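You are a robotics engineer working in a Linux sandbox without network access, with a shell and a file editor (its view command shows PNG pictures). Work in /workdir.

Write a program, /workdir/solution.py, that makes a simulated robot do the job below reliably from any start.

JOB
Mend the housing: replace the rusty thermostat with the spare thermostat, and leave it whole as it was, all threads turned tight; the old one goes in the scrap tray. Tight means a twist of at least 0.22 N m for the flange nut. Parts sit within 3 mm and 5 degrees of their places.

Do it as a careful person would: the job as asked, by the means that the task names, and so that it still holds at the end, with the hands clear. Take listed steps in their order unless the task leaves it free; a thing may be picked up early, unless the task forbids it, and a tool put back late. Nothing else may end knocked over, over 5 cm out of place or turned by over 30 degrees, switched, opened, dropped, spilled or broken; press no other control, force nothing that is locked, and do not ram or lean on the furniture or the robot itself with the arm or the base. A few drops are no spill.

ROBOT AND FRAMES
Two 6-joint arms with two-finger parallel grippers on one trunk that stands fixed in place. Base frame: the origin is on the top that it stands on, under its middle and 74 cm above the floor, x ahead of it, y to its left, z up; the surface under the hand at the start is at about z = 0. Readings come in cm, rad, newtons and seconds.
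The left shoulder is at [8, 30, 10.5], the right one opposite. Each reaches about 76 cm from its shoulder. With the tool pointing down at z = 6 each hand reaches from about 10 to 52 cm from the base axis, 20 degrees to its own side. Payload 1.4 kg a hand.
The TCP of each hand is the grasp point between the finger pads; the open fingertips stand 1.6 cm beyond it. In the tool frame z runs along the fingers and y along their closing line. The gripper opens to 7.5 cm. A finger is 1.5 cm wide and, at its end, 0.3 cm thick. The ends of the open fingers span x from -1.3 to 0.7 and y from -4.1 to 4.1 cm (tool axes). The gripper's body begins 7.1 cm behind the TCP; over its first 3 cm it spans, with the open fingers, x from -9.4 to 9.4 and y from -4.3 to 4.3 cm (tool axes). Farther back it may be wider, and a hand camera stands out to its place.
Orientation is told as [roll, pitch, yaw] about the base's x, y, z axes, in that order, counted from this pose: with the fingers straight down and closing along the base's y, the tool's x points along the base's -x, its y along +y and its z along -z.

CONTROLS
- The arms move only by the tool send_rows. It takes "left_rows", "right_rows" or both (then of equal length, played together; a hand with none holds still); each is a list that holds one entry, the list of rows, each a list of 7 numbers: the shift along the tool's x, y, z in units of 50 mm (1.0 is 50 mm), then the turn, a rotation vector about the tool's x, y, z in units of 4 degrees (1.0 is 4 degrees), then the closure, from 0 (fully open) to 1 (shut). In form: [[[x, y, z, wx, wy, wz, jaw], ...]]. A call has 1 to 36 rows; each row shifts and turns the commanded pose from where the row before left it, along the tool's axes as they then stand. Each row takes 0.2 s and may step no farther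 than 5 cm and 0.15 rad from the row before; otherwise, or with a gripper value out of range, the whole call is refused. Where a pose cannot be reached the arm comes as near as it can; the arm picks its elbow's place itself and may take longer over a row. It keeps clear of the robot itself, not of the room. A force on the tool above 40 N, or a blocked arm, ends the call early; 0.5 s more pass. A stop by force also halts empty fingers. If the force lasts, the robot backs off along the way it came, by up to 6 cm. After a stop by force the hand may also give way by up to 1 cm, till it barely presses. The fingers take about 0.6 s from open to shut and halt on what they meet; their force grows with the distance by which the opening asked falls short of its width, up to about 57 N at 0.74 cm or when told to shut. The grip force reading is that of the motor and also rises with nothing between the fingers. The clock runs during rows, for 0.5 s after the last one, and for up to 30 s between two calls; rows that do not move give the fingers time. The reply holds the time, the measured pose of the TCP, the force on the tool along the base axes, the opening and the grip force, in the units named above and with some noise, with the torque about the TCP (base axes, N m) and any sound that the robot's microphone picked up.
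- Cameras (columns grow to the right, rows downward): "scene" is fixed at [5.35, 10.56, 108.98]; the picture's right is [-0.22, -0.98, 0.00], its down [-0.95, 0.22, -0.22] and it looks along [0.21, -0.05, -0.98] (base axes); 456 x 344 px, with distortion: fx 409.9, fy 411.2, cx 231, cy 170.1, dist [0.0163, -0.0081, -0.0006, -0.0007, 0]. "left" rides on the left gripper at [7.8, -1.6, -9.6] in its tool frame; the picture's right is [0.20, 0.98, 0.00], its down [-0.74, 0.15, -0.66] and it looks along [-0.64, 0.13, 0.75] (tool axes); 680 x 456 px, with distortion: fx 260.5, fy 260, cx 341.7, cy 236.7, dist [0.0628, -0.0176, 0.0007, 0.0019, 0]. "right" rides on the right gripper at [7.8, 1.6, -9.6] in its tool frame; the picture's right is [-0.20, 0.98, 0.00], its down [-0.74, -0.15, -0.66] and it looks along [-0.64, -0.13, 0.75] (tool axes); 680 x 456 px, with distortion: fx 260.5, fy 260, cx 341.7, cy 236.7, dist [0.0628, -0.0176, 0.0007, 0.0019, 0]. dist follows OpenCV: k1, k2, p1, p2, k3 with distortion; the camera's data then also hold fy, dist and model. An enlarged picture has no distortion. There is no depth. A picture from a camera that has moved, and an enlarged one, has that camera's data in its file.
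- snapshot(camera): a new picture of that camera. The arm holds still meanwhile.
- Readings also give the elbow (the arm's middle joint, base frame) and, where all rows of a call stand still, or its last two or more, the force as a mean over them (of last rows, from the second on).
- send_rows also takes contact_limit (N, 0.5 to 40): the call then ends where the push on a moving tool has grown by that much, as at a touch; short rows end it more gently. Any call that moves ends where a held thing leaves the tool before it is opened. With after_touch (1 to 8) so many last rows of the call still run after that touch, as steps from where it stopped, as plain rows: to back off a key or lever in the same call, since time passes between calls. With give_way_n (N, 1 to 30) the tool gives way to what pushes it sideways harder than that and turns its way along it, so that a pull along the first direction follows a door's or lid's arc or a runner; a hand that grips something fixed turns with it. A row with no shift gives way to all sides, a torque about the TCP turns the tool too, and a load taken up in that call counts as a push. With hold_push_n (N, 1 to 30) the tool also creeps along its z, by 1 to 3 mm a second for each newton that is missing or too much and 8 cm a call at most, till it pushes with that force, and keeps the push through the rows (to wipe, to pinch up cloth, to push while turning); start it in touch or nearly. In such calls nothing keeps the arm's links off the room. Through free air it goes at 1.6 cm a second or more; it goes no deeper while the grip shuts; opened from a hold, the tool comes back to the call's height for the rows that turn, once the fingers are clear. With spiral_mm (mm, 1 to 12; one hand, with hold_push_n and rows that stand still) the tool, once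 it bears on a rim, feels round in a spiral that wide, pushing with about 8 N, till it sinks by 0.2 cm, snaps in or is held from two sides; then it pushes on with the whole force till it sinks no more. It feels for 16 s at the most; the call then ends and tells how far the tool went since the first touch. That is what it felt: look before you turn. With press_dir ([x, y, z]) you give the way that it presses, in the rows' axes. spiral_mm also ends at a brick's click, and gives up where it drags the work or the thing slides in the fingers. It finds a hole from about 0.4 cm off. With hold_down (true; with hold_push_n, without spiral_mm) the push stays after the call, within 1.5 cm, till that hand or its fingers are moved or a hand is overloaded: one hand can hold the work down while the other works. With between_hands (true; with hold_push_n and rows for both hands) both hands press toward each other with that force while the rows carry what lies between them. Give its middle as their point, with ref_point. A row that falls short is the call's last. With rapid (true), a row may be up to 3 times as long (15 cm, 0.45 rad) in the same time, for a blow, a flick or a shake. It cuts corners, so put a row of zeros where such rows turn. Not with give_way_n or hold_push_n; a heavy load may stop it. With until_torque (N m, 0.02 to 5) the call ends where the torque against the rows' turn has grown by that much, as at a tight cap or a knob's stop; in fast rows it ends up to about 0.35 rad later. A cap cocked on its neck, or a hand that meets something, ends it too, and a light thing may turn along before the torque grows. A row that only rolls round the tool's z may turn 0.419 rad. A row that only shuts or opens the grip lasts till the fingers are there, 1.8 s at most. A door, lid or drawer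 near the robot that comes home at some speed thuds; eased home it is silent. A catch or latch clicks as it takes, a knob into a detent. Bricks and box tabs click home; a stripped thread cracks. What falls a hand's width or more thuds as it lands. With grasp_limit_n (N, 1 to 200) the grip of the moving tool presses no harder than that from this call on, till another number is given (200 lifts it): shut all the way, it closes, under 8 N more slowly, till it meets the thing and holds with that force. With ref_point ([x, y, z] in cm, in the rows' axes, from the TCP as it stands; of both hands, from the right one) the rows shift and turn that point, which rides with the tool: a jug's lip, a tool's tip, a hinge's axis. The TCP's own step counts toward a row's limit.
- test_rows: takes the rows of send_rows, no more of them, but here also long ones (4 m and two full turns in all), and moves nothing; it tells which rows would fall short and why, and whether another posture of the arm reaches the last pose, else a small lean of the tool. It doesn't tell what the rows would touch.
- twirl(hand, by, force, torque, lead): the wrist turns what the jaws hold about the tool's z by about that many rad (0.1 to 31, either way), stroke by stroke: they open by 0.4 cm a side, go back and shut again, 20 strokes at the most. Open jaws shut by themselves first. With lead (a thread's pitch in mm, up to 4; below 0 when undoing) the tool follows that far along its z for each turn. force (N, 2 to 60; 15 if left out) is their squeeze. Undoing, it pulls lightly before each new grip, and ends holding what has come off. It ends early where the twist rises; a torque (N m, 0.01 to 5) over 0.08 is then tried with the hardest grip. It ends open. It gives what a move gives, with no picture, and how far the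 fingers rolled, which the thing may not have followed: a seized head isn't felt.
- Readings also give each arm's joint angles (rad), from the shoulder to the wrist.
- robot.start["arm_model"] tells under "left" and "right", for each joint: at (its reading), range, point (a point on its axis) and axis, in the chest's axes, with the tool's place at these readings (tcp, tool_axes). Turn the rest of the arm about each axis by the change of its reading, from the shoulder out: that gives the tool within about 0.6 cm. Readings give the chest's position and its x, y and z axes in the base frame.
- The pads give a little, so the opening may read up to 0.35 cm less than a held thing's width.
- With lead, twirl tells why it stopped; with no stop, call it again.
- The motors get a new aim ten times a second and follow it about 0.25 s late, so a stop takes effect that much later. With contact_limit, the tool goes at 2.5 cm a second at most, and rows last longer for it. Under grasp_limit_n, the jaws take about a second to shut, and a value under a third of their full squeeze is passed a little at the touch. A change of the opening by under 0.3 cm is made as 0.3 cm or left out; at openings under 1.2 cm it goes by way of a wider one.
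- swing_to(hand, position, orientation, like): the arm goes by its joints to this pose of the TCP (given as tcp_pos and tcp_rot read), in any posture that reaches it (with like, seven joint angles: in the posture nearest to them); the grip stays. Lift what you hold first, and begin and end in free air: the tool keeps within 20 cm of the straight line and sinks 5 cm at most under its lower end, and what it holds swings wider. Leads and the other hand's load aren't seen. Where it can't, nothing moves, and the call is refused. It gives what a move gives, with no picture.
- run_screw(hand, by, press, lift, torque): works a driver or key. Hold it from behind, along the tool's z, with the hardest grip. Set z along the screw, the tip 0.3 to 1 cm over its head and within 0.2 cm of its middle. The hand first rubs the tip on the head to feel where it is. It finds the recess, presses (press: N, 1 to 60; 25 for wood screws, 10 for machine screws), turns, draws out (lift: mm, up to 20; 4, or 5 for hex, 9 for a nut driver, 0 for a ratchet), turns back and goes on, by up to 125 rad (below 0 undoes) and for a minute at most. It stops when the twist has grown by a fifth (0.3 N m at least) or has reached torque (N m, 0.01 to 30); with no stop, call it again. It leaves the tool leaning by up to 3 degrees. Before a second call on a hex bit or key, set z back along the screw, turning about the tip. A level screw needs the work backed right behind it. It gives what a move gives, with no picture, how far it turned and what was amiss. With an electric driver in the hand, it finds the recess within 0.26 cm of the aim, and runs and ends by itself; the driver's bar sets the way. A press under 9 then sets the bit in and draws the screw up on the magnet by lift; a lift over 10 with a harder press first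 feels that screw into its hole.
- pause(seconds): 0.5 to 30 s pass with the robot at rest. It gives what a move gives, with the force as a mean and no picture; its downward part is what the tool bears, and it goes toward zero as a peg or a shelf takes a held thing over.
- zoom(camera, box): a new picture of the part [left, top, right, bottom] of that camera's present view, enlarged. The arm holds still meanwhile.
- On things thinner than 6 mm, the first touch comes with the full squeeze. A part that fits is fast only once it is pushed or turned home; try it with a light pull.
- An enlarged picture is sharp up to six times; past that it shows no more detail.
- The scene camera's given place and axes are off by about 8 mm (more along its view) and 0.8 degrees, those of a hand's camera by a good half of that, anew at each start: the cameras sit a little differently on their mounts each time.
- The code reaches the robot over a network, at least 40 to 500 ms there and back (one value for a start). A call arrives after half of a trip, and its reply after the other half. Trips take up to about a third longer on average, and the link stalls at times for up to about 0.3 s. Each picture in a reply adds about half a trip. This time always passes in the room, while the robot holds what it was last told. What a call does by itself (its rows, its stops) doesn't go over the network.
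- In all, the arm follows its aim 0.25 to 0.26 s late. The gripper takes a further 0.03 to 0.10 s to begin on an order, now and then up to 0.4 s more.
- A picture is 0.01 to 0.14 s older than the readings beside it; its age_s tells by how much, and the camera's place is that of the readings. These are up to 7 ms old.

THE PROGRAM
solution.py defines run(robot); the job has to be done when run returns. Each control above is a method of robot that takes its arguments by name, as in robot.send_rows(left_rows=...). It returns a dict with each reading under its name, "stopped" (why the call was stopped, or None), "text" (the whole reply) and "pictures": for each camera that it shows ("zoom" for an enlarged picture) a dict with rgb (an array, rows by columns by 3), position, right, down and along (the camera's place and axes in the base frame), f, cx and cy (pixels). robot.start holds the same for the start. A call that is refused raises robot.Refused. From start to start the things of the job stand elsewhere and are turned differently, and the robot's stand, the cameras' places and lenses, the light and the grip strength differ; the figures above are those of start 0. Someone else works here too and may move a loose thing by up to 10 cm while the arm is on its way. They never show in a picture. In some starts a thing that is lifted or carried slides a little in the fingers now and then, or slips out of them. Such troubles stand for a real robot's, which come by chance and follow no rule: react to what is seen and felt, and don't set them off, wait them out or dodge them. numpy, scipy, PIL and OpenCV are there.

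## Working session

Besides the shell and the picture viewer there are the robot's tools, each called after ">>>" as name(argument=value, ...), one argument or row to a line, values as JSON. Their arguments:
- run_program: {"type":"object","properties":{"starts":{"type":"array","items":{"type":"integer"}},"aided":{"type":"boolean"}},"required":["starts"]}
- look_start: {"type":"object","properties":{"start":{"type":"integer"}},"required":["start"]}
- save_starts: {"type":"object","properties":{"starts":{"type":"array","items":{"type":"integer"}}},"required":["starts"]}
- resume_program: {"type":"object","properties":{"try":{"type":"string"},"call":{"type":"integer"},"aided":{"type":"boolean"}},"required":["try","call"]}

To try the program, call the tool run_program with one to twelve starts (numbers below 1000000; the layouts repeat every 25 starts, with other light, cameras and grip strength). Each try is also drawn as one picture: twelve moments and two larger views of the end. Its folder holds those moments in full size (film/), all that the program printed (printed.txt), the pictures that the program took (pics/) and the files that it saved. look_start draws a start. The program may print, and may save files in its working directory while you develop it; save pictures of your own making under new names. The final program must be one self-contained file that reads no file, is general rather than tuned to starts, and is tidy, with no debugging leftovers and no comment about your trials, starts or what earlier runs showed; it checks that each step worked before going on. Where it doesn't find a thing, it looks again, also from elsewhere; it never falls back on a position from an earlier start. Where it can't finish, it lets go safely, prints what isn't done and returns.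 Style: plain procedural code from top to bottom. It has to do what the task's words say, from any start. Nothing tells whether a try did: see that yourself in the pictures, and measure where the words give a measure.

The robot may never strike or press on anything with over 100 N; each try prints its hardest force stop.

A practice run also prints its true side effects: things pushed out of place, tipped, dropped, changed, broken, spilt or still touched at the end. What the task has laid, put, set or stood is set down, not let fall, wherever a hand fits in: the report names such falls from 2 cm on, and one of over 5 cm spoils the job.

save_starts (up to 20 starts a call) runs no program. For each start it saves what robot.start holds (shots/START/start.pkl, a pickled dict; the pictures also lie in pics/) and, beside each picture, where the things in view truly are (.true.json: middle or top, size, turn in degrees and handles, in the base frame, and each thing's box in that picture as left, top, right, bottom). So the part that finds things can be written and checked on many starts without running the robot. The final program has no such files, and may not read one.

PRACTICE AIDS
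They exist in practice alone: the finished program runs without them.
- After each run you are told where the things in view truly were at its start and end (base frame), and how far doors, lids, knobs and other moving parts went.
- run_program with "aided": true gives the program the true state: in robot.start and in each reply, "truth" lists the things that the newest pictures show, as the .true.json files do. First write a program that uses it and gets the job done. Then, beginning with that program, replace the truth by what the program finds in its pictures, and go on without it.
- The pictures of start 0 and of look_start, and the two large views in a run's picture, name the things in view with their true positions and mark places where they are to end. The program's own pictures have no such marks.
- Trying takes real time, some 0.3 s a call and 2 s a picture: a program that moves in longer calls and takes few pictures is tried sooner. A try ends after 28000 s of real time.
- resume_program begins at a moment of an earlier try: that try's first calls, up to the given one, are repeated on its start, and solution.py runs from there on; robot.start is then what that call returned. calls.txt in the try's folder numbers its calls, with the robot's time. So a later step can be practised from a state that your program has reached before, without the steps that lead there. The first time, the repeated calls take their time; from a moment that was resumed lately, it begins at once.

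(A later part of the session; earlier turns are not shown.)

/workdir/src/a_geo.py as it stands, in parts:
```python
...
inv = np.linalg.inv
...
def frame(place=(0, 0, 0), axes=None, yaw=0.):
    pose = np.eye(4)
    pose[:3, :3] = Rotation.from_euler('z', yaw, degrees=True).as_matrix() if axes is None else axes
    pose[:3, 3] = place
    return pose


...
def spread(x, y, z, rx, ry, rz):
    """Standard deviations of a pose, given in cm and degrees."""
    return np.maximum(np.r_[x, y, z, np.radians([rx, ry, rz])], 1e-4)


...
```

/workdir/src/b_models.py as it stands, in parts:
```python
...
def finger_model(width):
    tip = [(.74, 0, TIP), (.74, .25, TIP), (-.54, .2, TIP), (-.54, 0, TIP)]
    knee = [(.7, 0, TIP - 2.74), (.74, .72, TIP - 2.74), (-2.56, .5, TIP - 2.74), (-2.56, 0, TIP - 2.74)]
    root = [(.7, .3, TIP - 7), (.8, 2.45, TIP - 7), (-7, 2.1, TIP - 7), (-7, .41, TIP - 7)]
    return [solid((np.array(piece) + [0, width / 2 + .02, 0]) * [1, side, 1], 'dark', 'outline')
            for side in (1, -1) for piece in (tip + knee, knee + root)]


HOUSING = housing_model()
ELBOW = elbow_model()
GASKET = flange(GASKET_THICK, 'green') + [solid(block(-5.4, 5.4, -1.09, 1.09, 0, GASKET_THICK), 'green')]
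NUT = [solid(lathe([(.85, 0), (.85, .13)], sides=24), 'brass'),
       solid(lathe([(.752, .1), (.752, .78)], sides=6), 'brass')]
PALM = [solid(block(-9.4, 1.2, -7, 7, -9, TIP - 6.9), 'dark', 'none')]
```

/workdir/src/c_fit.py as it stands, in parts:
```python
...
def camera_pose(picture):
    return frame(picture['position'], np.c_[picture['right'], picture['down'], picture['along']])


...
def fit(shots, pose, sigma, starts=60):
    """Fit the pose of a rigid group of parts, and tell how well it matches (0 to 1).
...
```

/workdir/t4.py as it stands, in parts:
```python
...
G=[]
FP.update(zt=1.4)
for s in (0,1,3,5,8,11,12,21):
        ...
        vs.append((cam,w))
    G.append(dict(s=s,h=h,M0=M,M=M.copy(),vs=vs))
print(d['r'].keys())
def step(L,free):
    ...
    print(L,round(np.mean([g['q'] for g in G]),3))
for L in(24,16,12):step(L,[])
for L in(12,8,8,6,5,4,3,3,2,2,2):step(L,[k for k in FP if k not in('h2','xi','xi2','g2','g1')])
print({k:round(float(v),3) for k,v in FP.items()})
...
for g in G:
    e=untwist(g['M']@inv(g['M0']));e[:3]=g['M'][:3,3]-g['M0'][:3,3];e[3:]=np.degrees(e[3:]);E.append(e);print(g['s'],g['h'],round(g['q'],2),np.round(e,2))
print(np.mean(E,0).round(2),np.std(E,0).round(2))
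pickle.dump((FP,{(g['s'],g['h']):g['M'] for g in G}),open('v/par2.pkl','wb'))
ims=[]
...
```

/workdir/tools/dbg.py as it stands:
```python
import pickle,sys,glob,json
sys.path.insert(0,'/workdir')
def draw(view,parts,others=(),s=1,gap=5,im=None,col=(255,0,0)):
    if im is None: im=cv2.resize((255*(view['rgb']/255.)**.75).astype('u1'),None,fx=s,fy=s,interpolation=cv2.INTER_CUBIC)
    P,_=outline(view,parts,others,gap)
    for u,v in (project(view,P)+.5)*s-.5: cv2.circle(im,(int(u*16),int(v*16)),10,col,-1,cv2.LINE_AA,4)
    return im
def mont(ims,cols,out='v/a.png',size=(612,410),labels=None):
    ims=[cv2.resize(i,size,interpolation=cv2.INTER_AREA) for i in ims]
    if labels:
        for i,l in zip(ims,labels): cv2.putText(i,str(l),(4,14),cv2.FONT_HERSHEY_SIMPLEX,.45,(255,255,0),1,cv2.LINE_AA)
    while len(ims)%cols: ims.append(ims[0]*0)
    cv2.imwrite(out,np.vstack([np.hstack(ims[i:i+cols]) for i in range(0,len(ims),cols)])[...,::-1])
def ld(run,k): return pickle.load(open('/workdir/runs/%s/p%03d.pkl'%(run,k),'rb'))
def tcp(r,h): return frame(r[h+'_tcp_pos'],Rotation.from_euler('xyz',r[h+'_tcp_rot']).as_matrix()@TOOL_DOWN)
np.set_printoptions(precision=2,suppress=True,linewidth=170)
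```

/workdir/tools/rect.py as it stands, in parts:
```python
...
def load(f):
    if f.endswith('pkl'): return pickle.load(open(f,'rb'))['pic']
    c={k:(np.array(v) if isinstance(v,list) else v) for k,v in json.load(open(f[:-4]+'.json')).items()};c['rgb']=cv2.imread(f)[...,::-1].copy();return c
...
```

```bash
cd /workdir; python3 - <<'E'
s=open('t4.py').read()
s=s.replace("M=M.copy(),","M=frame((-.04,0,.05))@pickle.load(open('v/mounts.pkl','rb'))[s,h][1],").replace("FP.update(zt=1.4)","FP.update(pickle.load(open('v/par2.pkl','rb'))[0]);FP.update(x0=.7,zt=1.6,xi=.66,xi2=.66,xt=-.58,x1=-2.6,x0b=.76)")
s=s.replace("for L in(24,16,12):step(L,[])","").replace("(12,8,8,6,5,4,3,3,2,2,2)","(5,4,4,3,3,3,2,2,2,2)").replace("('h2','xi','xi2','g2','g1')","('h2','xi','xi2','g2','g1','x0','zt')").replace("v/par2.pkl','wb","v/par3.pkl','wb").replace(";print(g['s'],g['h'],round(g['q'],2),np.round(e,2))","")
open('t4b.py','w').write(s)
E
python3 t4b.py | tail -4
cat > t6.py <<'E'
import time
for f in('src/a_geo.py','src/b_models.py','src/c_fit.py','tools/dbg.py'):exec(open(f).read())
I=np.eye(4);MM=pickle.load(open('v/par3.pkl','rb'))[1];data={}
ASM=[(HOUSING,I),(GASKET,frame((0,0,6.6))),(ELBOW,frame((0,0,6.9))),(NUT,frame((0,4.3,7.8))),(NUT,frame((0,-4.3,7.8)))]
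for s in (0,1,3,5,8,11,12,21):
  run='009_start%d'%s;H=frame((34,-16 if s==3 else -11,0));h='right';M=MM[s,h]
  M0=np.mean([inv(tcp(ld(run,k)['last'],h))@camera_pose(ld(run,k)['pic']) for k in range(1,9)],0);rows=[]
  for k in range(17,34):
    d=ld(run,k);rd=camera_pose(d['pic'])@inv(M0);t=time.time()
    T,q=fit([(d['pic'],M,[(m,inv(rd)@H@p) for m,p in ASM],[(PALM,I),(finger_model(7.5),I)])],I,spread(.7,.7,.7,2,2,4),100)
    true=rd@inv(T);e=np.r_[true[:3,3]-rd[:3,3],np.degrees(Rotation.from_matrix(true[:3,:3]@rd[:3,:3].T).as_rotvec())]
    rows.append((d['last'][h+'_joint angles'],rd,true,q))
    if s in(0,1,8):print(s,k,round(q,2),e,np.array(d['last'][h+'_joint angles'])[[0,1,3,4,5,6]])
  print(s,np.array([r[3] for r in rows]),round(time.time()-t,2))
  data[s]=rows
pickle.dump(data,open('v/armdata.pkl','wb'))
E
python3 t6.py
```

```text
2 0.551
2 0.551
{'x0': 0.7, 'zt': 1.6, 'xt': -0.563, 't0': 0.266, 't0b': 0.2, 'h1': 2.755, 't1': 0.744, 't1b': 0.5, 'x1': -2.655, 'h2': 7.0, 't2': 2.475, 't2b': 2.116, 'x2': -6.988, 'gap': 0.019, 'x0b': 0.737, 'xi': 0.66, 'xi2': 0.66, 'g2': 0.3, 'g2b': 0.407, 'g1': 0.0}
[ 0.11 -0.06 -0.06 -0.03  0.04 -0.07] [0.38 0.2  0.38 0.22 0.22 0.35]
0 17 0.77 [-0.21 -0.12 -0.04 -0.05  0.17 -6.49] [ 0.59 -0.02  1.66  1.5   1.57 -0.  ]
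0 18 0.78 [-0.2  -0.17 -0.07 -0.18  0.17 -6.48] [ 0.67 -0.02  1.66  1.5   1.57  0.08]
0 19 0.82 [-0.3  -0.03 -0.02 -0.17  0.19 -6.21] [ 0.59 -0.02  1.66  1.49  1.57 -0.  ]
0 20 0.81 [-0.35 -0.19 -0.05 -0.12  0.21 -6.54] [ 0.63 -0.02  1.67  1.5   1.57 -0.22]
0 21 0.81 [-0.27 -0.04 -0.07 -0.16  0.2  -6.17] [ 0.61 -0.02  1.67  1.5   1.57 -0.01]
0 22 0.85 [-0.12 -0.03 -0.07 -0.19  0.16 -6.11] [ 0.55 -0.02  1.67  1.49  1.57  0.22]
0 23 0.77 [-0.22 -0.03 -0.07 -0.13  0.11 -6.26] [ 0.59 -0.02  1.66  1.5   1.57  0.01]
0 24 0.84 [-0.32 -0.2  -0.12  1.38  1.55 -5.95] [ 0.59 -0.06  1.59  1.26  1.57 -0.  ]
0 25 0.75 [ 0.06 -0.2   0.06  1.06  1.55 -5.81] [0.49 0.08 1.45 1.26 1.53 0.76]
0 26 0.81 [ 0.26 -0.56  0.01  0.85  1.72 -5.81] [ 0.45 -0.02  1.61  1.22  1.52  1.51]
0 27 0.71 [ 0.15 -0.32  0.06  1.15  1.6  -6.13] [0.48 0.07 1.48 1.25 1.53 0.78]
0 28 0.81 [-0.66 -0.6  -0.36  1.6   2.12 -5.67] [ 0.72  0.07  1.48  1.25  1.61 -0.93]
0 29 0.78 [-0.65 -0.99 -0.47  1.41  2.39 -5.65] [ 0.75 -0.05  1.64  1.21  1.63 -1.6 ]
0 30 0.84 [-0.72 -0.53 -0.34  1.62  2.1  -5.38] [ 0.73  0.05  1.5   1.24  1.62 -0.93]
0 31 0.83 [-0.35 -0.11 -0.1   1.39  1.51 -5.69] [ 0.59 -0.04  1.57  1.27  1.57 -0.01]
0 32 0.84 [-0.18 -0.02 -0.05 -0.11  0.03 -6.36] [ 0.59 -0.03  1.67  1.49  1.57  0.  ]
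0 33 0.81 [-0.28 -0.14 -0.08  0.5   0.84 -6.23] [ 0.6  -0.26  2.13  1.1   1.57  0.01]
0 [0.77 0.78 0.82 0.81 0.81 0.85 0.77 0.84 0.75 0.81 0.71 0.81 0.78 0.84 0.83 0.84 0.81] 0.37
1 17 0.81 [-0.17  0.55 -0.1   1.76 -0.84  1.22] [ 0.59 -0.03  1.67  1.5   1.57 -0.01]
1 18 0.82 [-0.18  0.57 -0.11  1.73 -0.59  1.21] [ 0.67 -0.01  1.66  1.5   1.57  0.07]
1 19 0.82 [-0.25  0.62 -0.09  1.68 -0.84  1.36] [ 0.6  -0.01  1.66  1.5   1.57  0.01]
1 20 0.81 [-0.2   0.65 -0.13  1.79 -0.62  1.04] [ 0.63 -0.02  1.68  1.49  1.57 -0.22]
1 21 0.82 [-0.12  0.64 -0.11  1.95 -0.94  1.24] [ 0.6  -0.02  1.67  1.5   1.57 -0.01]
1 22 0.83 [-0.16  0.53 -0.06  1.68 -0.99  1.5 ] [ 0.55 -0.02  1.66  1.5   1.57  0.22]
1 23 0.82 [-0.12  0.56 -0.1   1.72 -0.85  1.13] [ 0.59 -0.02  1.67  1.49  1.57  0.01]
1 24 0.84 [-0.24  0.47  0.14  1.1  -0.88  1.6 ] [ 0.6  -0.06  1.58  1.28  1.57  0.  ]
1 25 0.76 [-0.3   0.21  0.21  0.75 -1.13  1.75] [0.49 0.08 1.46 1.24 1.54 0.76]
1 26 0.81 [-0.55  0.18  0.28  0.5  -1.28  1.91] [ 0.44 -0.03  1.62  1.21  1.52  1.51]
1 27 0.75 [-0.27  0.21  0.25  0.74 -1.31  1.61] [0.48 0.07 1.47 1.24 1.53 0.78]
1 28 0.8 [-0.39  0.7   0.06  1.31 -0.31  1.83] [ 0.72  0.07  1.49  1.25  1.61 -0.93]
1 29 0.76 [-0.64  0.74  0.06  1.13 -0.11  1.86] [ 0.75 -0.05  1.64  1.21  1.63 -1.6 ]
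1 30 0.78 [-0.45  0.8   0.11  1.2  -0.43  2.13] [ 0.72  0.05  1.5   1.23  1.62 -0.94]
1 31 0.81 [-0.25  0.56  0.17  1.08 -1.06  1.91] [ 0.6  -0.05  1.57  1.27  1.58  0.  ]
1 32 0.82 [-0.16  0.61 -0.1   1.76 -0.96  1.38] [ 0.59 -0.03  1.67  1.49  1.57  0.  ]
1 33 0.79 [-0.17  0.42  0.04  1.36 -0.93  1.44] [ 0.6  -0.25  2.13  1.11  1.57  0.  ]
1 [0.81 0.82 0.82 0.81 0.82 0.83 0.82 0.84 0.76 0.81 0.75 0.8  0.76 0.78 0.81 0.82 0.79] 0.29
3 [0.8  0.78 0.8  0.8  0.79 0.79 0.8  0.8  0.78 0.8  0.75 0.78 0.76 0.78 0.81 0.8  0.79] 0.28
5 [0.82 0.83 0.78 0.85 0.82 0.84 0.8  0.86 0.77 0.8  0.76 0.82 0.78 0.81 0.86 0.82 0.82] 0.28
8 17 0.74 [ 0.68 -0.9   0.09 -3.61  0.38  0.49] [ 0.59 -0.03  1.68  1.49  1.57  0.01]
8 18 0.8 [ 0.75 -1.01  0.09 -3.75  0.12  0.59] [ 0.67 -0.01  1.66  1.5   1.57  0.07]
8 19 0.79 [ 0.61 -0.81  0.07 -3.71  0.38  0.82] [ 0.6  -0.02  1.66  1.5   1.57  0.  ]
8 20 0.8 [ 0.69 -0.87  0.15 -3.62  0.28  0.57] [ 0.63 -0.02  1.67  1.5   1.57 -0.22]
8 21 0.76 [ 0.6  -0.84  0.08 -3.72  0.43  0.87] [ 0.6  -0.02  1.67  1.5   1.57 -0.  ]
8 22 0.85 [ 0.55 -0.86  0.05 -3.76  0.59  0.93] [ 0.55 -0.02  1.67  1.49  1.57  0.22]
8 23 0.8 [ 0.65 -0.93  0.08 -3.69  0.4   0.55] [ 0.59 -0.02  1.67  1.5   1.57  0.01]
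8 24 0.82 [ 0.46 -0.96 -0.26 -3.71  0.85 -0.34] [ 0.59 -0.04  1.57  1.28  1.57 -0.  ]
8 25 0.75 [ 0.24 -0.86 -0.5  -3.95  1.23 -0.21] [0.49 0.07 1.46 1.25 1.53 0.76]
8 26 0.79 [ 0.08 -0.89 -0.8  -4.09  1.47 -0.07] [ 0.45 -0.02  1.61  1.21  1.52  1.52]
8 27 0.74 [ 0.34 -0.95 -0.53 -3.89  1.29 -0.5 ] [0.48 0.07 1.47 1.24 1.52 0.77]
8 28 0.77 [ 0.37 -0.83 -0.2  -3.44  0.75 -0.18] [ 0.72  0.07  1.49  1.25  1.61 -0.93]
8 29 0.74 [ 0.3  -0.85 -0.39 -3.52  0.83 -0.17] [ 0.75 -0.04  1.64  1.21  1.63 -1.59]
8 30 0.76 [ 0.3  -0.71 -0.23 -3.43  0.68  0.05] [ 0.73  0.05  1.5   1.23  1.62 -0.93]
8 31 0.84 [ 0.39 -0.84 -0.24 -3.71  0.81 -0.07] [ 0.6  -0.05  1.57  1.27  1.58 -0.  ]
8 32 0.8 [ 0.63 -0.76  0.09 -3.61  0.24  0.81] [ 0.59 -0.02  1.66  1.5   1.56  0.  ]
8 33 0.79 [ 0.5  -0.93 -0.04 -3.84  0.69  0.4 ] [ 0.59 -0.27  2.15  1.1   1.57 -0.  ]
8 [0.74 0.8  0.79 0.8  0.76 0.85 0.8  0.82 0.75 0.79 0.74 0.77 0.74 0.76 0.84 0.8  0.79] 0.37
11 [0.83 0.83 0.84 0.81 0.83 0.85 0.83 0.83 0.76 0.82 0.77 0.8  0.79 0.81 0.83 0.83 0.82] 0.37
12 [0.76 0.76 0.77 0.76 0.77 0.78 0.76 0.79 0.71 0.77 0.7  0.76 0.73 0.75 0.79 0.77 0.74] 0.32
21 [0.75 0.75 0.76 0.76 0.76 0.8  0.77 0.79 0.71 0.78 0.72 0.74 0.72 0.74 0.79 0.78 0.74] 0.37
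```

```bash
cd /workdir && ls && cat src/a_geo.py && cat src/b_models.py
```

```text
pics
runs
shots
solution.py
src
start0
t1.py
t2.py
t3.py
t4.py
t4b.py
t5.py
t6.py
tools
v
x1.py
"""Replace the thermostat of a bolted housing with two arms and their hand cameras.

Lengths are in cm. Poses are 4 x 4 matrices. Things are found by fitting the edges of
simple solid models to pictures; the housing serves as the landmark from which the
true pose of each hand is measured.
"""
import cv2
import numpy as np
from scipy.spatial import ConvexHull
from scipy.spatial.transform import Rotation

inv = np.linalg.inv
norm = np.linalg.norm
UP = np.array([0., 0., 1.])
TOOL_DOWN = np.diag([-1., 1., -1.])


# ---------------------------------------------------------------- poses

def frame(place=(0, 0, 0), axes=None, yaw=0.):
    pose = np.eye(4)
    pose[:3, :3] = Rotation.from_euler('z', yaw, degrees=True).as_matrix() if axes is None else axes
    pose[:3, 3] = place
    return pose


def twist(x):
    return frame(x[:3], Rotation.from_rotvec(x[3:]).as_matrix())


def untwist(pose):
    return np.r_[pose[:3, 3], Rotation.from_matrix(pose[:3, :3]).as_rotvec()]


def apply(pose, points):
    return np.asarray(points, float) @ pose[:3, :3].T + pose[:3, 3]


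def spread(x, y, z, rx, ry, rz):
    """Standard deviations of a pose, given in cm and degrees."""
    return np.maximum(np.r_[x, y, z, np.radians([rx, ry, rz])], 1e-4)


def wrap(angle, period=360.):
    return (angle + period / 2) % period - period / 2


def heading(vector):
    return float(np.degrees(np.arctan2(vector[1], vector[0])))


def level(angle):
    """The level unit vector with this heading."""
    return np.array([np.cos(np.radians(angle)), np.sin(np.radians(angle)), 0.])


def yaw_of(pose):
    return heading(pose[:3, 0])


def tilt_of(pose):
    return float(np.degrees(np.arccos(np.clip(pose[2, 2], -1, 1))))


# ---------------------------------------------------------------- solids

def lathe(profile, x=0., y=0., sides=32, phase=0.):
    a = np.radians(phase) + np.arange(sides) * 2 * np.pi / sides
    return np.vstack([np.c_[x + r * np.cos(a), y + r * np.sin(a), np.full(sides, z)] for r, z in profile])


def prism(polygon, z0, z1):
    return np.array([[x, y, z] for z in (z0, z1) for x, y in polygon], float)


def block(x0, x1, y0, y1, z0, z1):
    return prism([(x0, y0), (x1, y0), (x1, y1), (x0, y1)], z0, z1)


def hoop(x, z, lean, radius):
    """A circle round (x, 0, z) whose axis leans from z toward x."""
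    axes = Rotation.from_euler('y', lean, degrees=True).as_matrix()
    return apply(frame((x, 0, z), axes), lathe([(radius, 0)], sides=24))


def solid(points, colour, show='all'):
    """A convex solid. show: 'all' edges, its 'outline' only, or 'none' (it only hides others)."""
    hull = ConvexHull(points)
    planes = hull.equations
    edges = np.array([[*np.delete(hull.simplices[i], k), i, j]
                      for i, others in enumerate(hull.neighbors) for k, j in enumerate(others)
                      if j > i and planes[i, :3] @ planes[j, :3] < 1 - 1e-6])
    faces = planes[edges[:, 2:]]
    middle = (points.max(0) + points.min(0)) / 2
    return dict(points=points, edges=edges[:, :2], faces=faces, colour=colour, show=show,
                sharp=((faces[:, 0, :3] * faces[:, 1, :3]).sum(1) < .88) & (show == 'all'),
                planes=np.unique(planes.round(6), axis=0), middle=middle,
                radius=norm(points - middle, axis=1).max() + .1)


def circle(radius, z, x=0., y=0., sides=32):
    """A round edge that hides nothing, such as the rim of a hole."""
    index = np.arange(sides)
    return dict(points=lathe([(radius, z + .01)], x, y, sides), edges=np.c_[index, np.roll(index, 1)],
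                faces=np.tile([0, 0, 1, -z], (sides, 2, 1)), sharp=np.ones(sides, bool), show='all', planes=None)


def entry(body, origin, rays, grow=0.):
    """At which multiple of each ray it enters the solid; infinite where it misses."""
    depth = np.full(len(rays), np.inf)
    to = body['middle'] - origin
    near = np.flatnonzero(to @ to - (rays @ to) ** 2 / (rays * rays).sum(1) < body['radius'] ** 2)
    if len(near):
        normals = body['planes'][:, :3]
        slope = rays[near] @ normals.T
        slope[np.abs(slope) < 1e-9] = 1e-9
        t = -(normals @ origin + body['planes'][:, 3] - grow) / slope
        first, last = np.where(slope < 0, t, -np.inf).max(1), np.where(slope > 0, t, np.inf).min(1)
        depth[near] = np.where((first < last) & (last > 0), first, np.inf)
    return depth


# ---------------------------------------------------------------- the things of the job

STUD_Y = 4.3            # the two studs, either side of the housing's axis
DECK_Z = 6.6            # top of the housing
STUD_TOP = 8.9
GASKET_THICK = .3
FLANGE_THICK = .9
NUT_SEAT = DECK_Z + GASKET_THICK + FLANGE_THICK
NUT_FLATS = 1.3
TIP = 1.55              # fingertips beyond the TCP


def flange(thick, colour):
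    """The lozenge shape that gasket and elbow share."""
    bodies = [solid(lathe([(3.4, 0), (3.4, thick)]), colour)]
    for side in (1, -1):
        web = [(x * s, y * side) for x, y in ((2.27, 2.43), (1.06, 4.6)) for s in (1, -1)]
        bodies.append(solid(lathe([(1.25, 0), (1.25, thick)], 0, side * STUD_Y, 24), colour))
        bodies.append(solid(prism(web, 0, thick), colour))
    return bodies


def housing_model():
    bodies = [solid(block(-5.98, 5.98, -7.99, 7.99, 0, .76), 'blue'),
              solid(lathe([(3.4, .7), (3.4, DECK_Z)]), 'dark', 'outline'),
              solid(np.vstack([hoop(x, 3.2, 90, 1.3) for x in (3, 7.5)]), 'dark')]
    for x, y, phase in ((4.8, 6.8, 22), (4.8, -6.8, 56), (-4.8, 6.8, 4), (-4.8, -6.8, 38)):
        bodies.append(solid(lathe([(.73, .8), (.73, 1.28)], x, y, 6, phase), 'steel'))
    for side in (1, -1):
        ear = [(x * s, y * side) for x, y in ((2.27, 2.43), (.85, 5.0), (.01, 5.4)) for s in (1, -1)]
        bodies.append(solid(prism(ear, .7, DECK_Z), 'dark', 'none'))
        bodies.append(solid(lathe([(.39, DECK_Z), (.39, 8.65), (.3, STUD_TOP)], 0, side * STUD_Y, 20), 'steel'))
    return bodies


def elbow_model():
    bodies = flange(FLANGE_THICK, 'steel')
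    bodies.append(solid(lathe([(2.7, .8), (2.7, 2.6), (2.5, 3.3), (1.7, 4.0)]), 'steel'))
    path = [(0, 3.8, 0), (0, 4.07, 0), (.11, 4.59, 24), (.43, 5.02, 48), (.89, 5.29, 72.5), (5.09, 6.61, 72.5)]
    for a, b in zip(path, path[1:]):
        bodies.append(solid(np.vstack([hoop(*a, 1.5), hoop(*b, 1.5)]), 'steel', 'outline'))
    bodies.append(solid(np.vstack([hoop(4.71, 6.49, 72.5, 1.66), hoop(*path[-1], 1.66)]), 'steel'))
    return bodies


def finger_model(width):
    tip = [(.74, 0, TIP), (.74, .25, TIP), (-.54, .2, TIP), (-.54, 0, TIP)]
    knee = [(.7, 0, TIP - 2.74), (.74, .72, TIP - 2.74), (-2.56, .5, TIP - 2.74), (-2.56, 0, TIP - 2.74)]
    root = [(.7, .3, TIP - 7), (.8, 2.45, TIP - 7), (-7, 2.1, TIP - 7), (-7, .41, TIP - 7)]
    return [solid((np.array(piece) + [0, width / 2 + .02, 0]) * [1, side, 1], 'dark', 'outline')
            for side in (1, -1) for piece in (tip + knee, knee + root)]


HOUSING = housing_model()
ELBOW = elbow_model()
GASKET = flange(GASKET_THICK, 'green') + [solid(block(-5.4, 5.4, -1.09, 1.09, 0, GASKET_THICK), 'green')]
NUT = [solid(lathe([(.85, 0), (.85, .13)], sides=24), 'brass'),
       solid(lathe([(.752, .1), (.752, .78)], sides=6), 'brass')]
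PALM = [solid(block(-9.4, 1.2, -7, 7, -9, TIP - 6.9), 'dark', 'none')]
```

```bash
cd /workdir && cat src/c_fit.py && cat tools/xlib.py && cat tools/dbg.py && cat tools/kin.py
```

```text
# ---------------------------------------------------------------- fitting models to pictures

def camera_pose(picture):
    return frame(picture['position'], np.c_[picture['right'], picture['down'], picture['along']])


def project(view, points):
    return points[..., :2] / points[..., 2:] * view['f'] + [view['cx'], view['cy']]


def sample(image, pixels):
    shape = pixels.shape[:-1]
    flat = pixels.reshape(len(pixels), -1, 2).astype('f4')
    values = cv2.remap(image, flat, None, cv2.INTER_LINEAR, borderMode=cv2.BORDER_REPLICATE)
    return values.reshape(shape + image.shape[2:])


def edge_maps(view):
    """Colour gradients and, for eight edge directions, the nearest edge pixel."""
    if 'gradient' not in view:
        image = cv2.GaussianBlur(np.sqrt(view['rgb'].astype('f4') / 255), (0, 0), 1.)
        gx, gy = cv2.Sobel(image, -1, 1, 0) / 8, cv2.Sobel(image, -1, 0, 1) / 8
        floor = max(.006, 3.2 * float(np.median(np.abs(gx).max(2))))
        edges = cv2.Canny((gx * 1e4).astype('i2'), (gy * 1e4).astype('i2'), floor * 1e4, floor * 1.6e4,
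                          L2gradient=True) > 0
        angle = np.degrees(np.arctan2(2 * (gx * gy).sum(2), (gx * gx - gy * gy).sum(2))) / 2
        nearest = np.full((8, *edges.shape, 2), -1e3, 'f4')
        for k in range(8):
            chosen = edges & (np.abs(wrap(angle - 22.5 * k, 180)) < 19)
            if chosen.any():
                labels = cv2.distanceTransformWithLabels((~chosen).astype('u1'), cv2.DIST_L2, 3,
                                                         labelType=cv2.DIST_LABEL_PIXEL)[1]
                nearest[k] = np.argwhere(chosen)[:, ::-1][labels - 1]
        view.update(gradient=np.dstack([gx, gy]), nearest=nearest, floor=floor)
    return view


def outline(view, parts, others=(), gap=5.):
    """Points on the visible edges of the parts, and the edges' directions, in the camera's frame.

    parts and others are lists of (model, pose in the camera's frame); others only hide.
    """
    rows = [np.zeros((0, 8))]
    for i, (model, pose) in enumerate(parts):
        eye = np.r_[inv(pose)[:3, 3], 1]
        for j, body in enumerate(model):
            if body['show'] == 'none':
                continue
            front = body['faces'] @ eye > 0
            ends = apply(pose, body['points'])[body['edges']]
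            ends = ends[((front[:, 0] != front[:, 1]) | front[:, 0] & body['sharp']) & (ends[..., 2] > 1).all(1)]
            if len(ends):
                length = norm(np.diff(project(view, ends), axis=1)[:, 0], axis=1)
                total = np.cumsum(length)
                at = np.arange(gap / 2, total[-1], gap)
                k = np.searchsorted(total, at)
                along = ends[k, 1] - ends[k, 0]
                share = .03 + .94 * (total[k] - at) / length[k]
                rows.append(np.c_[ends[k, 0] + along * share[:, None], along, np.tile([i, j], (len(k), 1))])
    rows = np.vstack(rows)
    pixels = project(view, rows[:, :3])
    rows = rows[(pixels > 4).all(1) & (pixels < np.array(view['rgb'].shape[1::-1]) - 5).all(1)]
    for i, (model, pose) in enumerate([*parts, *others]):
        eye = inv(pose)[:3, 3]
        for j, body in enumerate(model):
            if body['planes'] is None:
                continue
            rays = rows[:, :3] @ pose[:3, :3]
            hidden = entry(body, eye, rays, -.004) < 1
            own = rows[:, 6] == i
            close = np.flatnonzero(own & ~hidden & (norm(eye + rays - body['middle'], axis=1) < body['radius']))
            hidden[close] = (np.c_[eye + rays[close], np.ones(len(close))] @ body['planes'].T).max(1) < .004
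            rows = rows[~hidden | own & (rows[:, 7] == j)]
    return rows[:, :3], rows[:, 3:6]


def edge_normals(view, points, directions):
    along = project(view, points + 1e-3 * directions) - project(view, points)
    return np.c_[-along[:, 1], along[:, 0]] / (norm(along, axis=1)[:, None] + 1e-12)


def edge_offsets(view, pixels, normals, reach):
    """How far along each normal the picture's edge lies, and how clear it is (0 to 1)."""
    steps = np.arange(-reach - .5, reach + .6, .5)
    tangents = np.c_[normals[:, 1], -normals[:, 0]]
    line = pixels[:, None] + normals[:, None] * steps[None, :, None]
    slope = np.mean([np.concatenate([sample(view['gradient'][..., c:c + 3], line + k * tangents[:, None])
                                     for c in (0, 3)], 2) for k in (-1.5, 0, 1.5)], 0)
    across, along = (norm(slope[..., :3] * d[:, None, :1] + slope[..., 3:] * d[:, None, 1:], axis=2)
                     for d in (normals, tangents))
    middle = across[:, 1:-1]
    peak = (middle >= across[:, :-2]) & (middle > across[:, 2:]) & (middle > 2 * along[:, 1:-1])
    merit = (peak & (middle > view['floor'])) * np.minimum(middle, .05) ** .7
    merit = merit * np.exp(-1.6 * (steps[1:-1] / reach) ** 2)
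    i, k = np.arange(len(pixels)), merit.argmax(1) + 1
    bend = np.minimum(across[i, k - 1] - 2 * across[i, k] + across[i, k + 1], -1e-9)
    offsets = steps[k] + np.clip(.25 * (across[i, k - 1] - across[i, k + 1]) / bend, -.5, .5)
    return offsets, (merit.max(1) > 0) * np.minimum(across[i, k] / .025, 1)


def edge_samples(shots, pose, count):
    """For each shot: its view, the camera from the group's frame, and edge points and normals."""
    found = []
    for view, camera, parts, others in shots:
        seen = inv(camera) @ pose
        points, directions = outline(edge_maps(view), [(m, seen @ p) for m, p in parts],
                                     [(m, inv(camera) @ p) for m, p in others], 4.)
        keep = np.linspace(0, len(points) - 1, min(len(points), count // len(shots))).astype(int)
        if len(keep):
            found.append((view, seen, apply(inv(seen), points[keep]),
                          edge_normals(view, points[keep], directions[keep])))
    return found


def pixel_slopes(view, seen, moved, normals):
    """Pixels of group points, and how they shift along the normals with the group's twist."""
    points = apply(seen, moved)
    points[..., 2] = np.maximum(points[..., 2], 1)
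    depth = points[..., 2:]
    away = -(normals * points[..., :2]).sum(-1, keepdims=True) / depth
    slope = np.concatenate([np.broadcast_to(normals, moved[..., :2].shape), away], -1) * view['f'] / depth
    slope = slope @ seen[:3, :3]
    return project(view, points), np.concatenate([slope, np.cross(moved, slope)], -1)


def search(shots, pose, sigma, starts):
    """Slide many random guesses onto the nearest edges; return the best few distinct twists."""
    samples = edge_samples(shots, pose, 260)
    count = sum(len(points) for _, _, points, _ in samples)
    if count < 12:
        return [np.zeros(6)]
    x = np.random.default_rng(0).normal(size=(starts, 6)) * sigma * np.linspace(0, 1.5, starts)[:, None] ** .5
    span = np.sqrt(np.mean(np.concatenate([
        ((pixel_slopes(view, seen, points, normals)[1] * sigma) ** 2).sum(1)
        for view, seen, points, normals in samples])))
    for reach in np.geomspace(np.clip(span / 2, 3, 25), 1.5, 14):
        turns = Rotation.from_rotvec(x[:, 3:]).as_matrix()
        matrix, vector, merit = np.diag(sigma ** -2.)[None], -x / sigma ** 2, 0
        for view, seen, points, normals in samples:
            pixels, slopes = pixel_slopes(view, seen, points @ turns.transpose(0, 2, 1) + x[:, None, :3], normals)
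            at = np.clip(pixels.round().astype(int), 0, np.array(view['rgb'].shape[1::-1]) - 1)
            bins = np.round(np.degrees(np.arctan2(normals[:, 1], normals[:, 0])) / 22.5).astype(int) % 8
            miss = view['nearest'][bins[None], at[..., 1], at[..., 0]] - pixels
            weight = 1 / (1 + (miss ** 2).sum(2) / reach ** 2 / 2) ** 2
            weighted = slopes.transpose(0, 2, 1) * (weight * 150 / count / reach ** 2)[:, None]
            matrix = matrix + weighted @ slopes
            vector = vector + (weighted @ (miss * normals).sum(2)[..., None])[..., 0]
            merit = merit + weight.sum(1) / count
        x = x + np.linalg.solve(matrix, vector[..., None])[..., 0]
    order = np.argsort(-merit + .003 * ((x / sigma) ** 2).sum(1))
    best = [order[0]]
    for k in order[1:]:
        if len(best) < 3 and merit[k] > .85 * merit[best[0]] and norm((x[best] - x[k]) / sigma, axis=1).min() > .5:
            best.append(k)
    return x[best]


def refine(shots, pose, sigma, x):
    """Fit to a fraction of a pixel; return the twist and the share of the edges that match."""
    match = 0.
    for reach in (4., 2.5, 2.):
        samples = edge_samples(shots, pose @ twist(x), 1200)
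        if sum(len(points) for _, _, points, _ in samples) < 12:
            return x, 0.
        slopes, offsets, clear = [], [], []
        for view, seen, points, normals in samples:
            pixels, slope = pixel_slopes(view, seen, points, normals)
            offset, weight = edge_offsets(view, pixels, normals, reach)
            slopes.append(slope), offsets.append(offset), clear.append(weight)
        slopes, offsets, clear = map(np.concatenate, (slopes, offsets, clear))
        step = np.zeros(6)
        for _ in range(4):
            miss = offsets - slopes @ step
            weighted = slopes.T * (clear / (1 + (3 * miss / reach) ** 2) * .3)
            step = np.linalg.solve(weighted @ slopes + np.diag(sigma ** -2.), weighted @ offsets - x / sigma ** 2)
        x = untwist(twist(x) @ twist(step))
        match = float(np.mean((clear > 0) * (.5 + .5 * clear) * np.exp(-(miss / 1.3) ** 2)))
    return x, match


def fit(shots, pose, sigma, starts=60):
    """Fit the pose of a rigid group of parts, and tell how well it matches (0 to 1).

    Each shot is (view, camera pose, parts, others): the parts' poses are in the group's frame,
    all other poses in one common frame. sigma is the doubt about the pose in its own axes.
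    """
    results = [refine(shots, pose, sigma, x) for x in search(shots, pose, sigma, starts)]
    x, match = max(results, key=lambda r: r[1] - .002 * ((r[0] / sigma) ** 2).sum())
    return pose @ twist(x), match
import numpy as np, pickle, json
from scipy.spatial.transform import Rotation as Rot
DOWN=np.diag([-1.,1,-1])
S={}
LOG=[]
def note(r):
    S['r']=r
    return r
def pose(h):
    r=S['r'];return np.array(r[h+'_tcp_pos']),Rot.from_euler('xyz',r[h+'_tcp_rot']).as_matrix()@DOWN
def ori(yaw,tilt=0,az=None):
    az=yaw if az is None else az
    Z=lambda a:Rot.from_euler('z',a,degrees=True).as_matrix()
    return Z(az)@Rot.from_euler('y',-tilt,degrees=True).as_matrix()@Z(yaw-az)@DOWN
def rows_to(p0,R0,p1,R1,jaw,step=2.5):
    w=Rot.from_matrix(R0.T@R1).as_rotvec()
    n=int(max(1,np.ceil(np.linalg.norm(p1-p0)/step),np.ceil(np.linalg.norm(w)/.14)))
    rows=[];R=R0
    for i in range(n):
        rows.append([*(R.T@(p1-p0)/n/5),*(np.degrees(w/n)/4),jaw]);R=R@Rot.from_rotvec(w/n).as_matrix()
    return [[float(x) for x in r] for r in rows]
def send(h,rows,**k):
    for i in range(0,len(rows),36):
        r=note(S['robot'].send_rows(**{h+'_rows':[rows[i:i+36]]},**k))
        if r['stopped'] or 'out of reach' in r['text']: print('STOP',r['stopped'],[l for l in r['text'].split('\n') if 'reach' in l])
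    return r
def move(h,p,R,jaw=None,it=2,step=2.5,**k):
    if jaw is not None:S[h]=jaw
    for i in range(it):
        p0,R0=pose(h)
        r=send(h,rows_to(p0,R0,np.array(p,float),R,S.get(h,0),step),**k)
        if r['stopped']:break
    return r
def jaw(h,j,n=1,**k):
    S[h]=j
    return send(h,[[0,0,0,0,0,0,j]]*n,**k)
def proj(c,p):
    d=np.array(p)-c['position']; z=d@c['along']
    return c['cx']+c['f']*(d@c['right'])/z, c['cy']+c['f']*(d@c['down'])/z
def keep(r,tag):
    k='zoom' if 'zoom' in r['pictures'] else list(r['pictures'])[0]
    LOG.append(dict(tag=tag,pic=r['pictures'][k],r={a:b for a,b in r.items() if a not in('pictures','text')},last={a:b for a,b in S['r'].items() if a not in('pictures','text')}))
    pickle.dump(LOG[-1],open('p%03d.pkl'%len(LOG),'wb'))
    return r['pictures'][k]
def snap(h,tag=''):
    return keep(S['robot'].snapshot(camera=h),tag)
def zoom(h,box,tag=''):
    return keep(S['robot'].zoom(camera=h,box=[float(b) for b in box]),tag)
def zoom_at(h,c,p,rad,tag=''):
    u,v=proj(c,p);H,W=c['rgb'].shape[:2];k=c['f']*rad/((np.array(p)-c['position'])@c['along'])
    return zoom(h,[max(0,u-k*W/H),max(0,v-k),min(W,u+k*W/H),min(H,v+k)],tag)
def show(h,tag=''):
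    r=S['r'];print(tag,r['t'],r[h+'_tcp_pos'],r[h+'_tcp_rot'],'F',r[h+'_contact_force'],'T',r[h+'_torque'],'w',r[h+'_width'],r[h+'_grasp_force'],r['stopped'])
def begin(robot):
    S['robot']=robot;note(robot.start)
import pickle,sys,glob,json
sys.path.insert(0,'/workdir')
def draw(view,parts,others=(),s=1,gap=5,im=None,col=(255,0,0)):
    if im is None: im=cv2.resize((255*(view['rgb']/255.)**.75).astype('u1'),None,fx=s,fy=s,interpolation=cv2.INTER_CUBIC)
    P,_=outline(view,parts,others,gap)
    for u,v in (project(view,P)+.5)*s-.5: cv2.circle(im,(int(u*16),int(v*16)),10,col,-1,cv2.LINE_AA,4)
    return im
def mont(ims,cols,out='v/a.png',size=(612,410),labels=None):
    ims=[cv2.resize(i,size,interpolation=cv2.INTER_AREA) for i in ims]
    if labels:
        for i,l in zip(ims,labels): cv2.putText(i,str(l),(4,14),cv2.FONT_HERSHEY_SIMPLEX,.45,(255,255,0),1,cv2.LINE_AA)
    while len(ims)%cols: ims.append(ims[0]*0)
    cv2.imwrite(out,np.vstack([np.hstack(ims[i:i+cols]) for i in range(0,len(ims),cols)])[...,::-1])
def ld(run,k): return pickle.load(open('/workdir/runs/%s/p%03d.pkl'%(run,k),'rb'))
def tcp(r,h): return frame(r[h+'_tcp_pos'],Rotation.from_euler('xyz',r[h+'_tcp_rot']).as_matrix()@TOOL_DOWN)
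np.set_printoptions(precision=2,suppress=True,linewidth=170)
import numpy as np, pickle
from scipy.spatial.transform import Rotation as Rot
DOWN=np.diag([-1.,1,-1])
def fk(m,q):
    R=np.eye(3);t=np.zeros(3);pts=[];axs=[]
    for i in (0,1,3,4,5,6):
        a=np.array(m['axis'][i]);a=a/np.linalg.norm(a);p=np.array(m['point'][i])
        pts.append(R@p+t+[0,0,10.5]);axs.append(R@a)
        Q=Rot.from_rotvec(a*(q[i]-m['at'][i])).as_matrix()
        t=R@(p-Q@p)+t;R=R@Q
    return R@np.array(m['tcp'])+t+[0,0,10.5],R@np.array(m['tool_axes']).T,np.array(pts),np.array(axs)
def ik(m,p,R,q0=None):
    q=np.array(m['at'] if q0 is None else q0,float);J=[0,1,3,4,5,6];rg=np.array(m['range'])
    for _ in range(60):
        pp,RR,pts,axs=fk(m,q)
        e=np.r_[p-pp,20*Rot.from_matrix(R@RR.T).as_rotvec()]
        if np.linalg.norm(e)<1e-3:break
        A=np.vstack([np.cross(axs,pp-pts).T,20*axs.T])
        d=np.linalg.solve(A.T@A+0.5*np.eye(6),A.T@e);d*=min(1,.3/np.abs(d).max())
        q[J]+=d;q=np.clip(q,rg[:,0],rg[:,1])
    return q,np.linalg.norm(e)
if __name__=='__main__':
    s=pickle.load(open('shots/0/start.pkl','rb'));m=s['arm_model']['right']
    for tilt in (-5,0,5,10,20,30):
      print('tilt',tilt)
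      out=[]
      for r in range(12,62,3):
        ok=[z for z in np.arange(0,30,.5) if ik(m,np.array([6+r,-30,z]),Rot.from_euler('y',-tilt,degrees=True).as_matrix()@DOWN)[1]<.05]
        out.append((r,(float(min(ok)),float(max(ok))) if ok else None))
      print(out)
```

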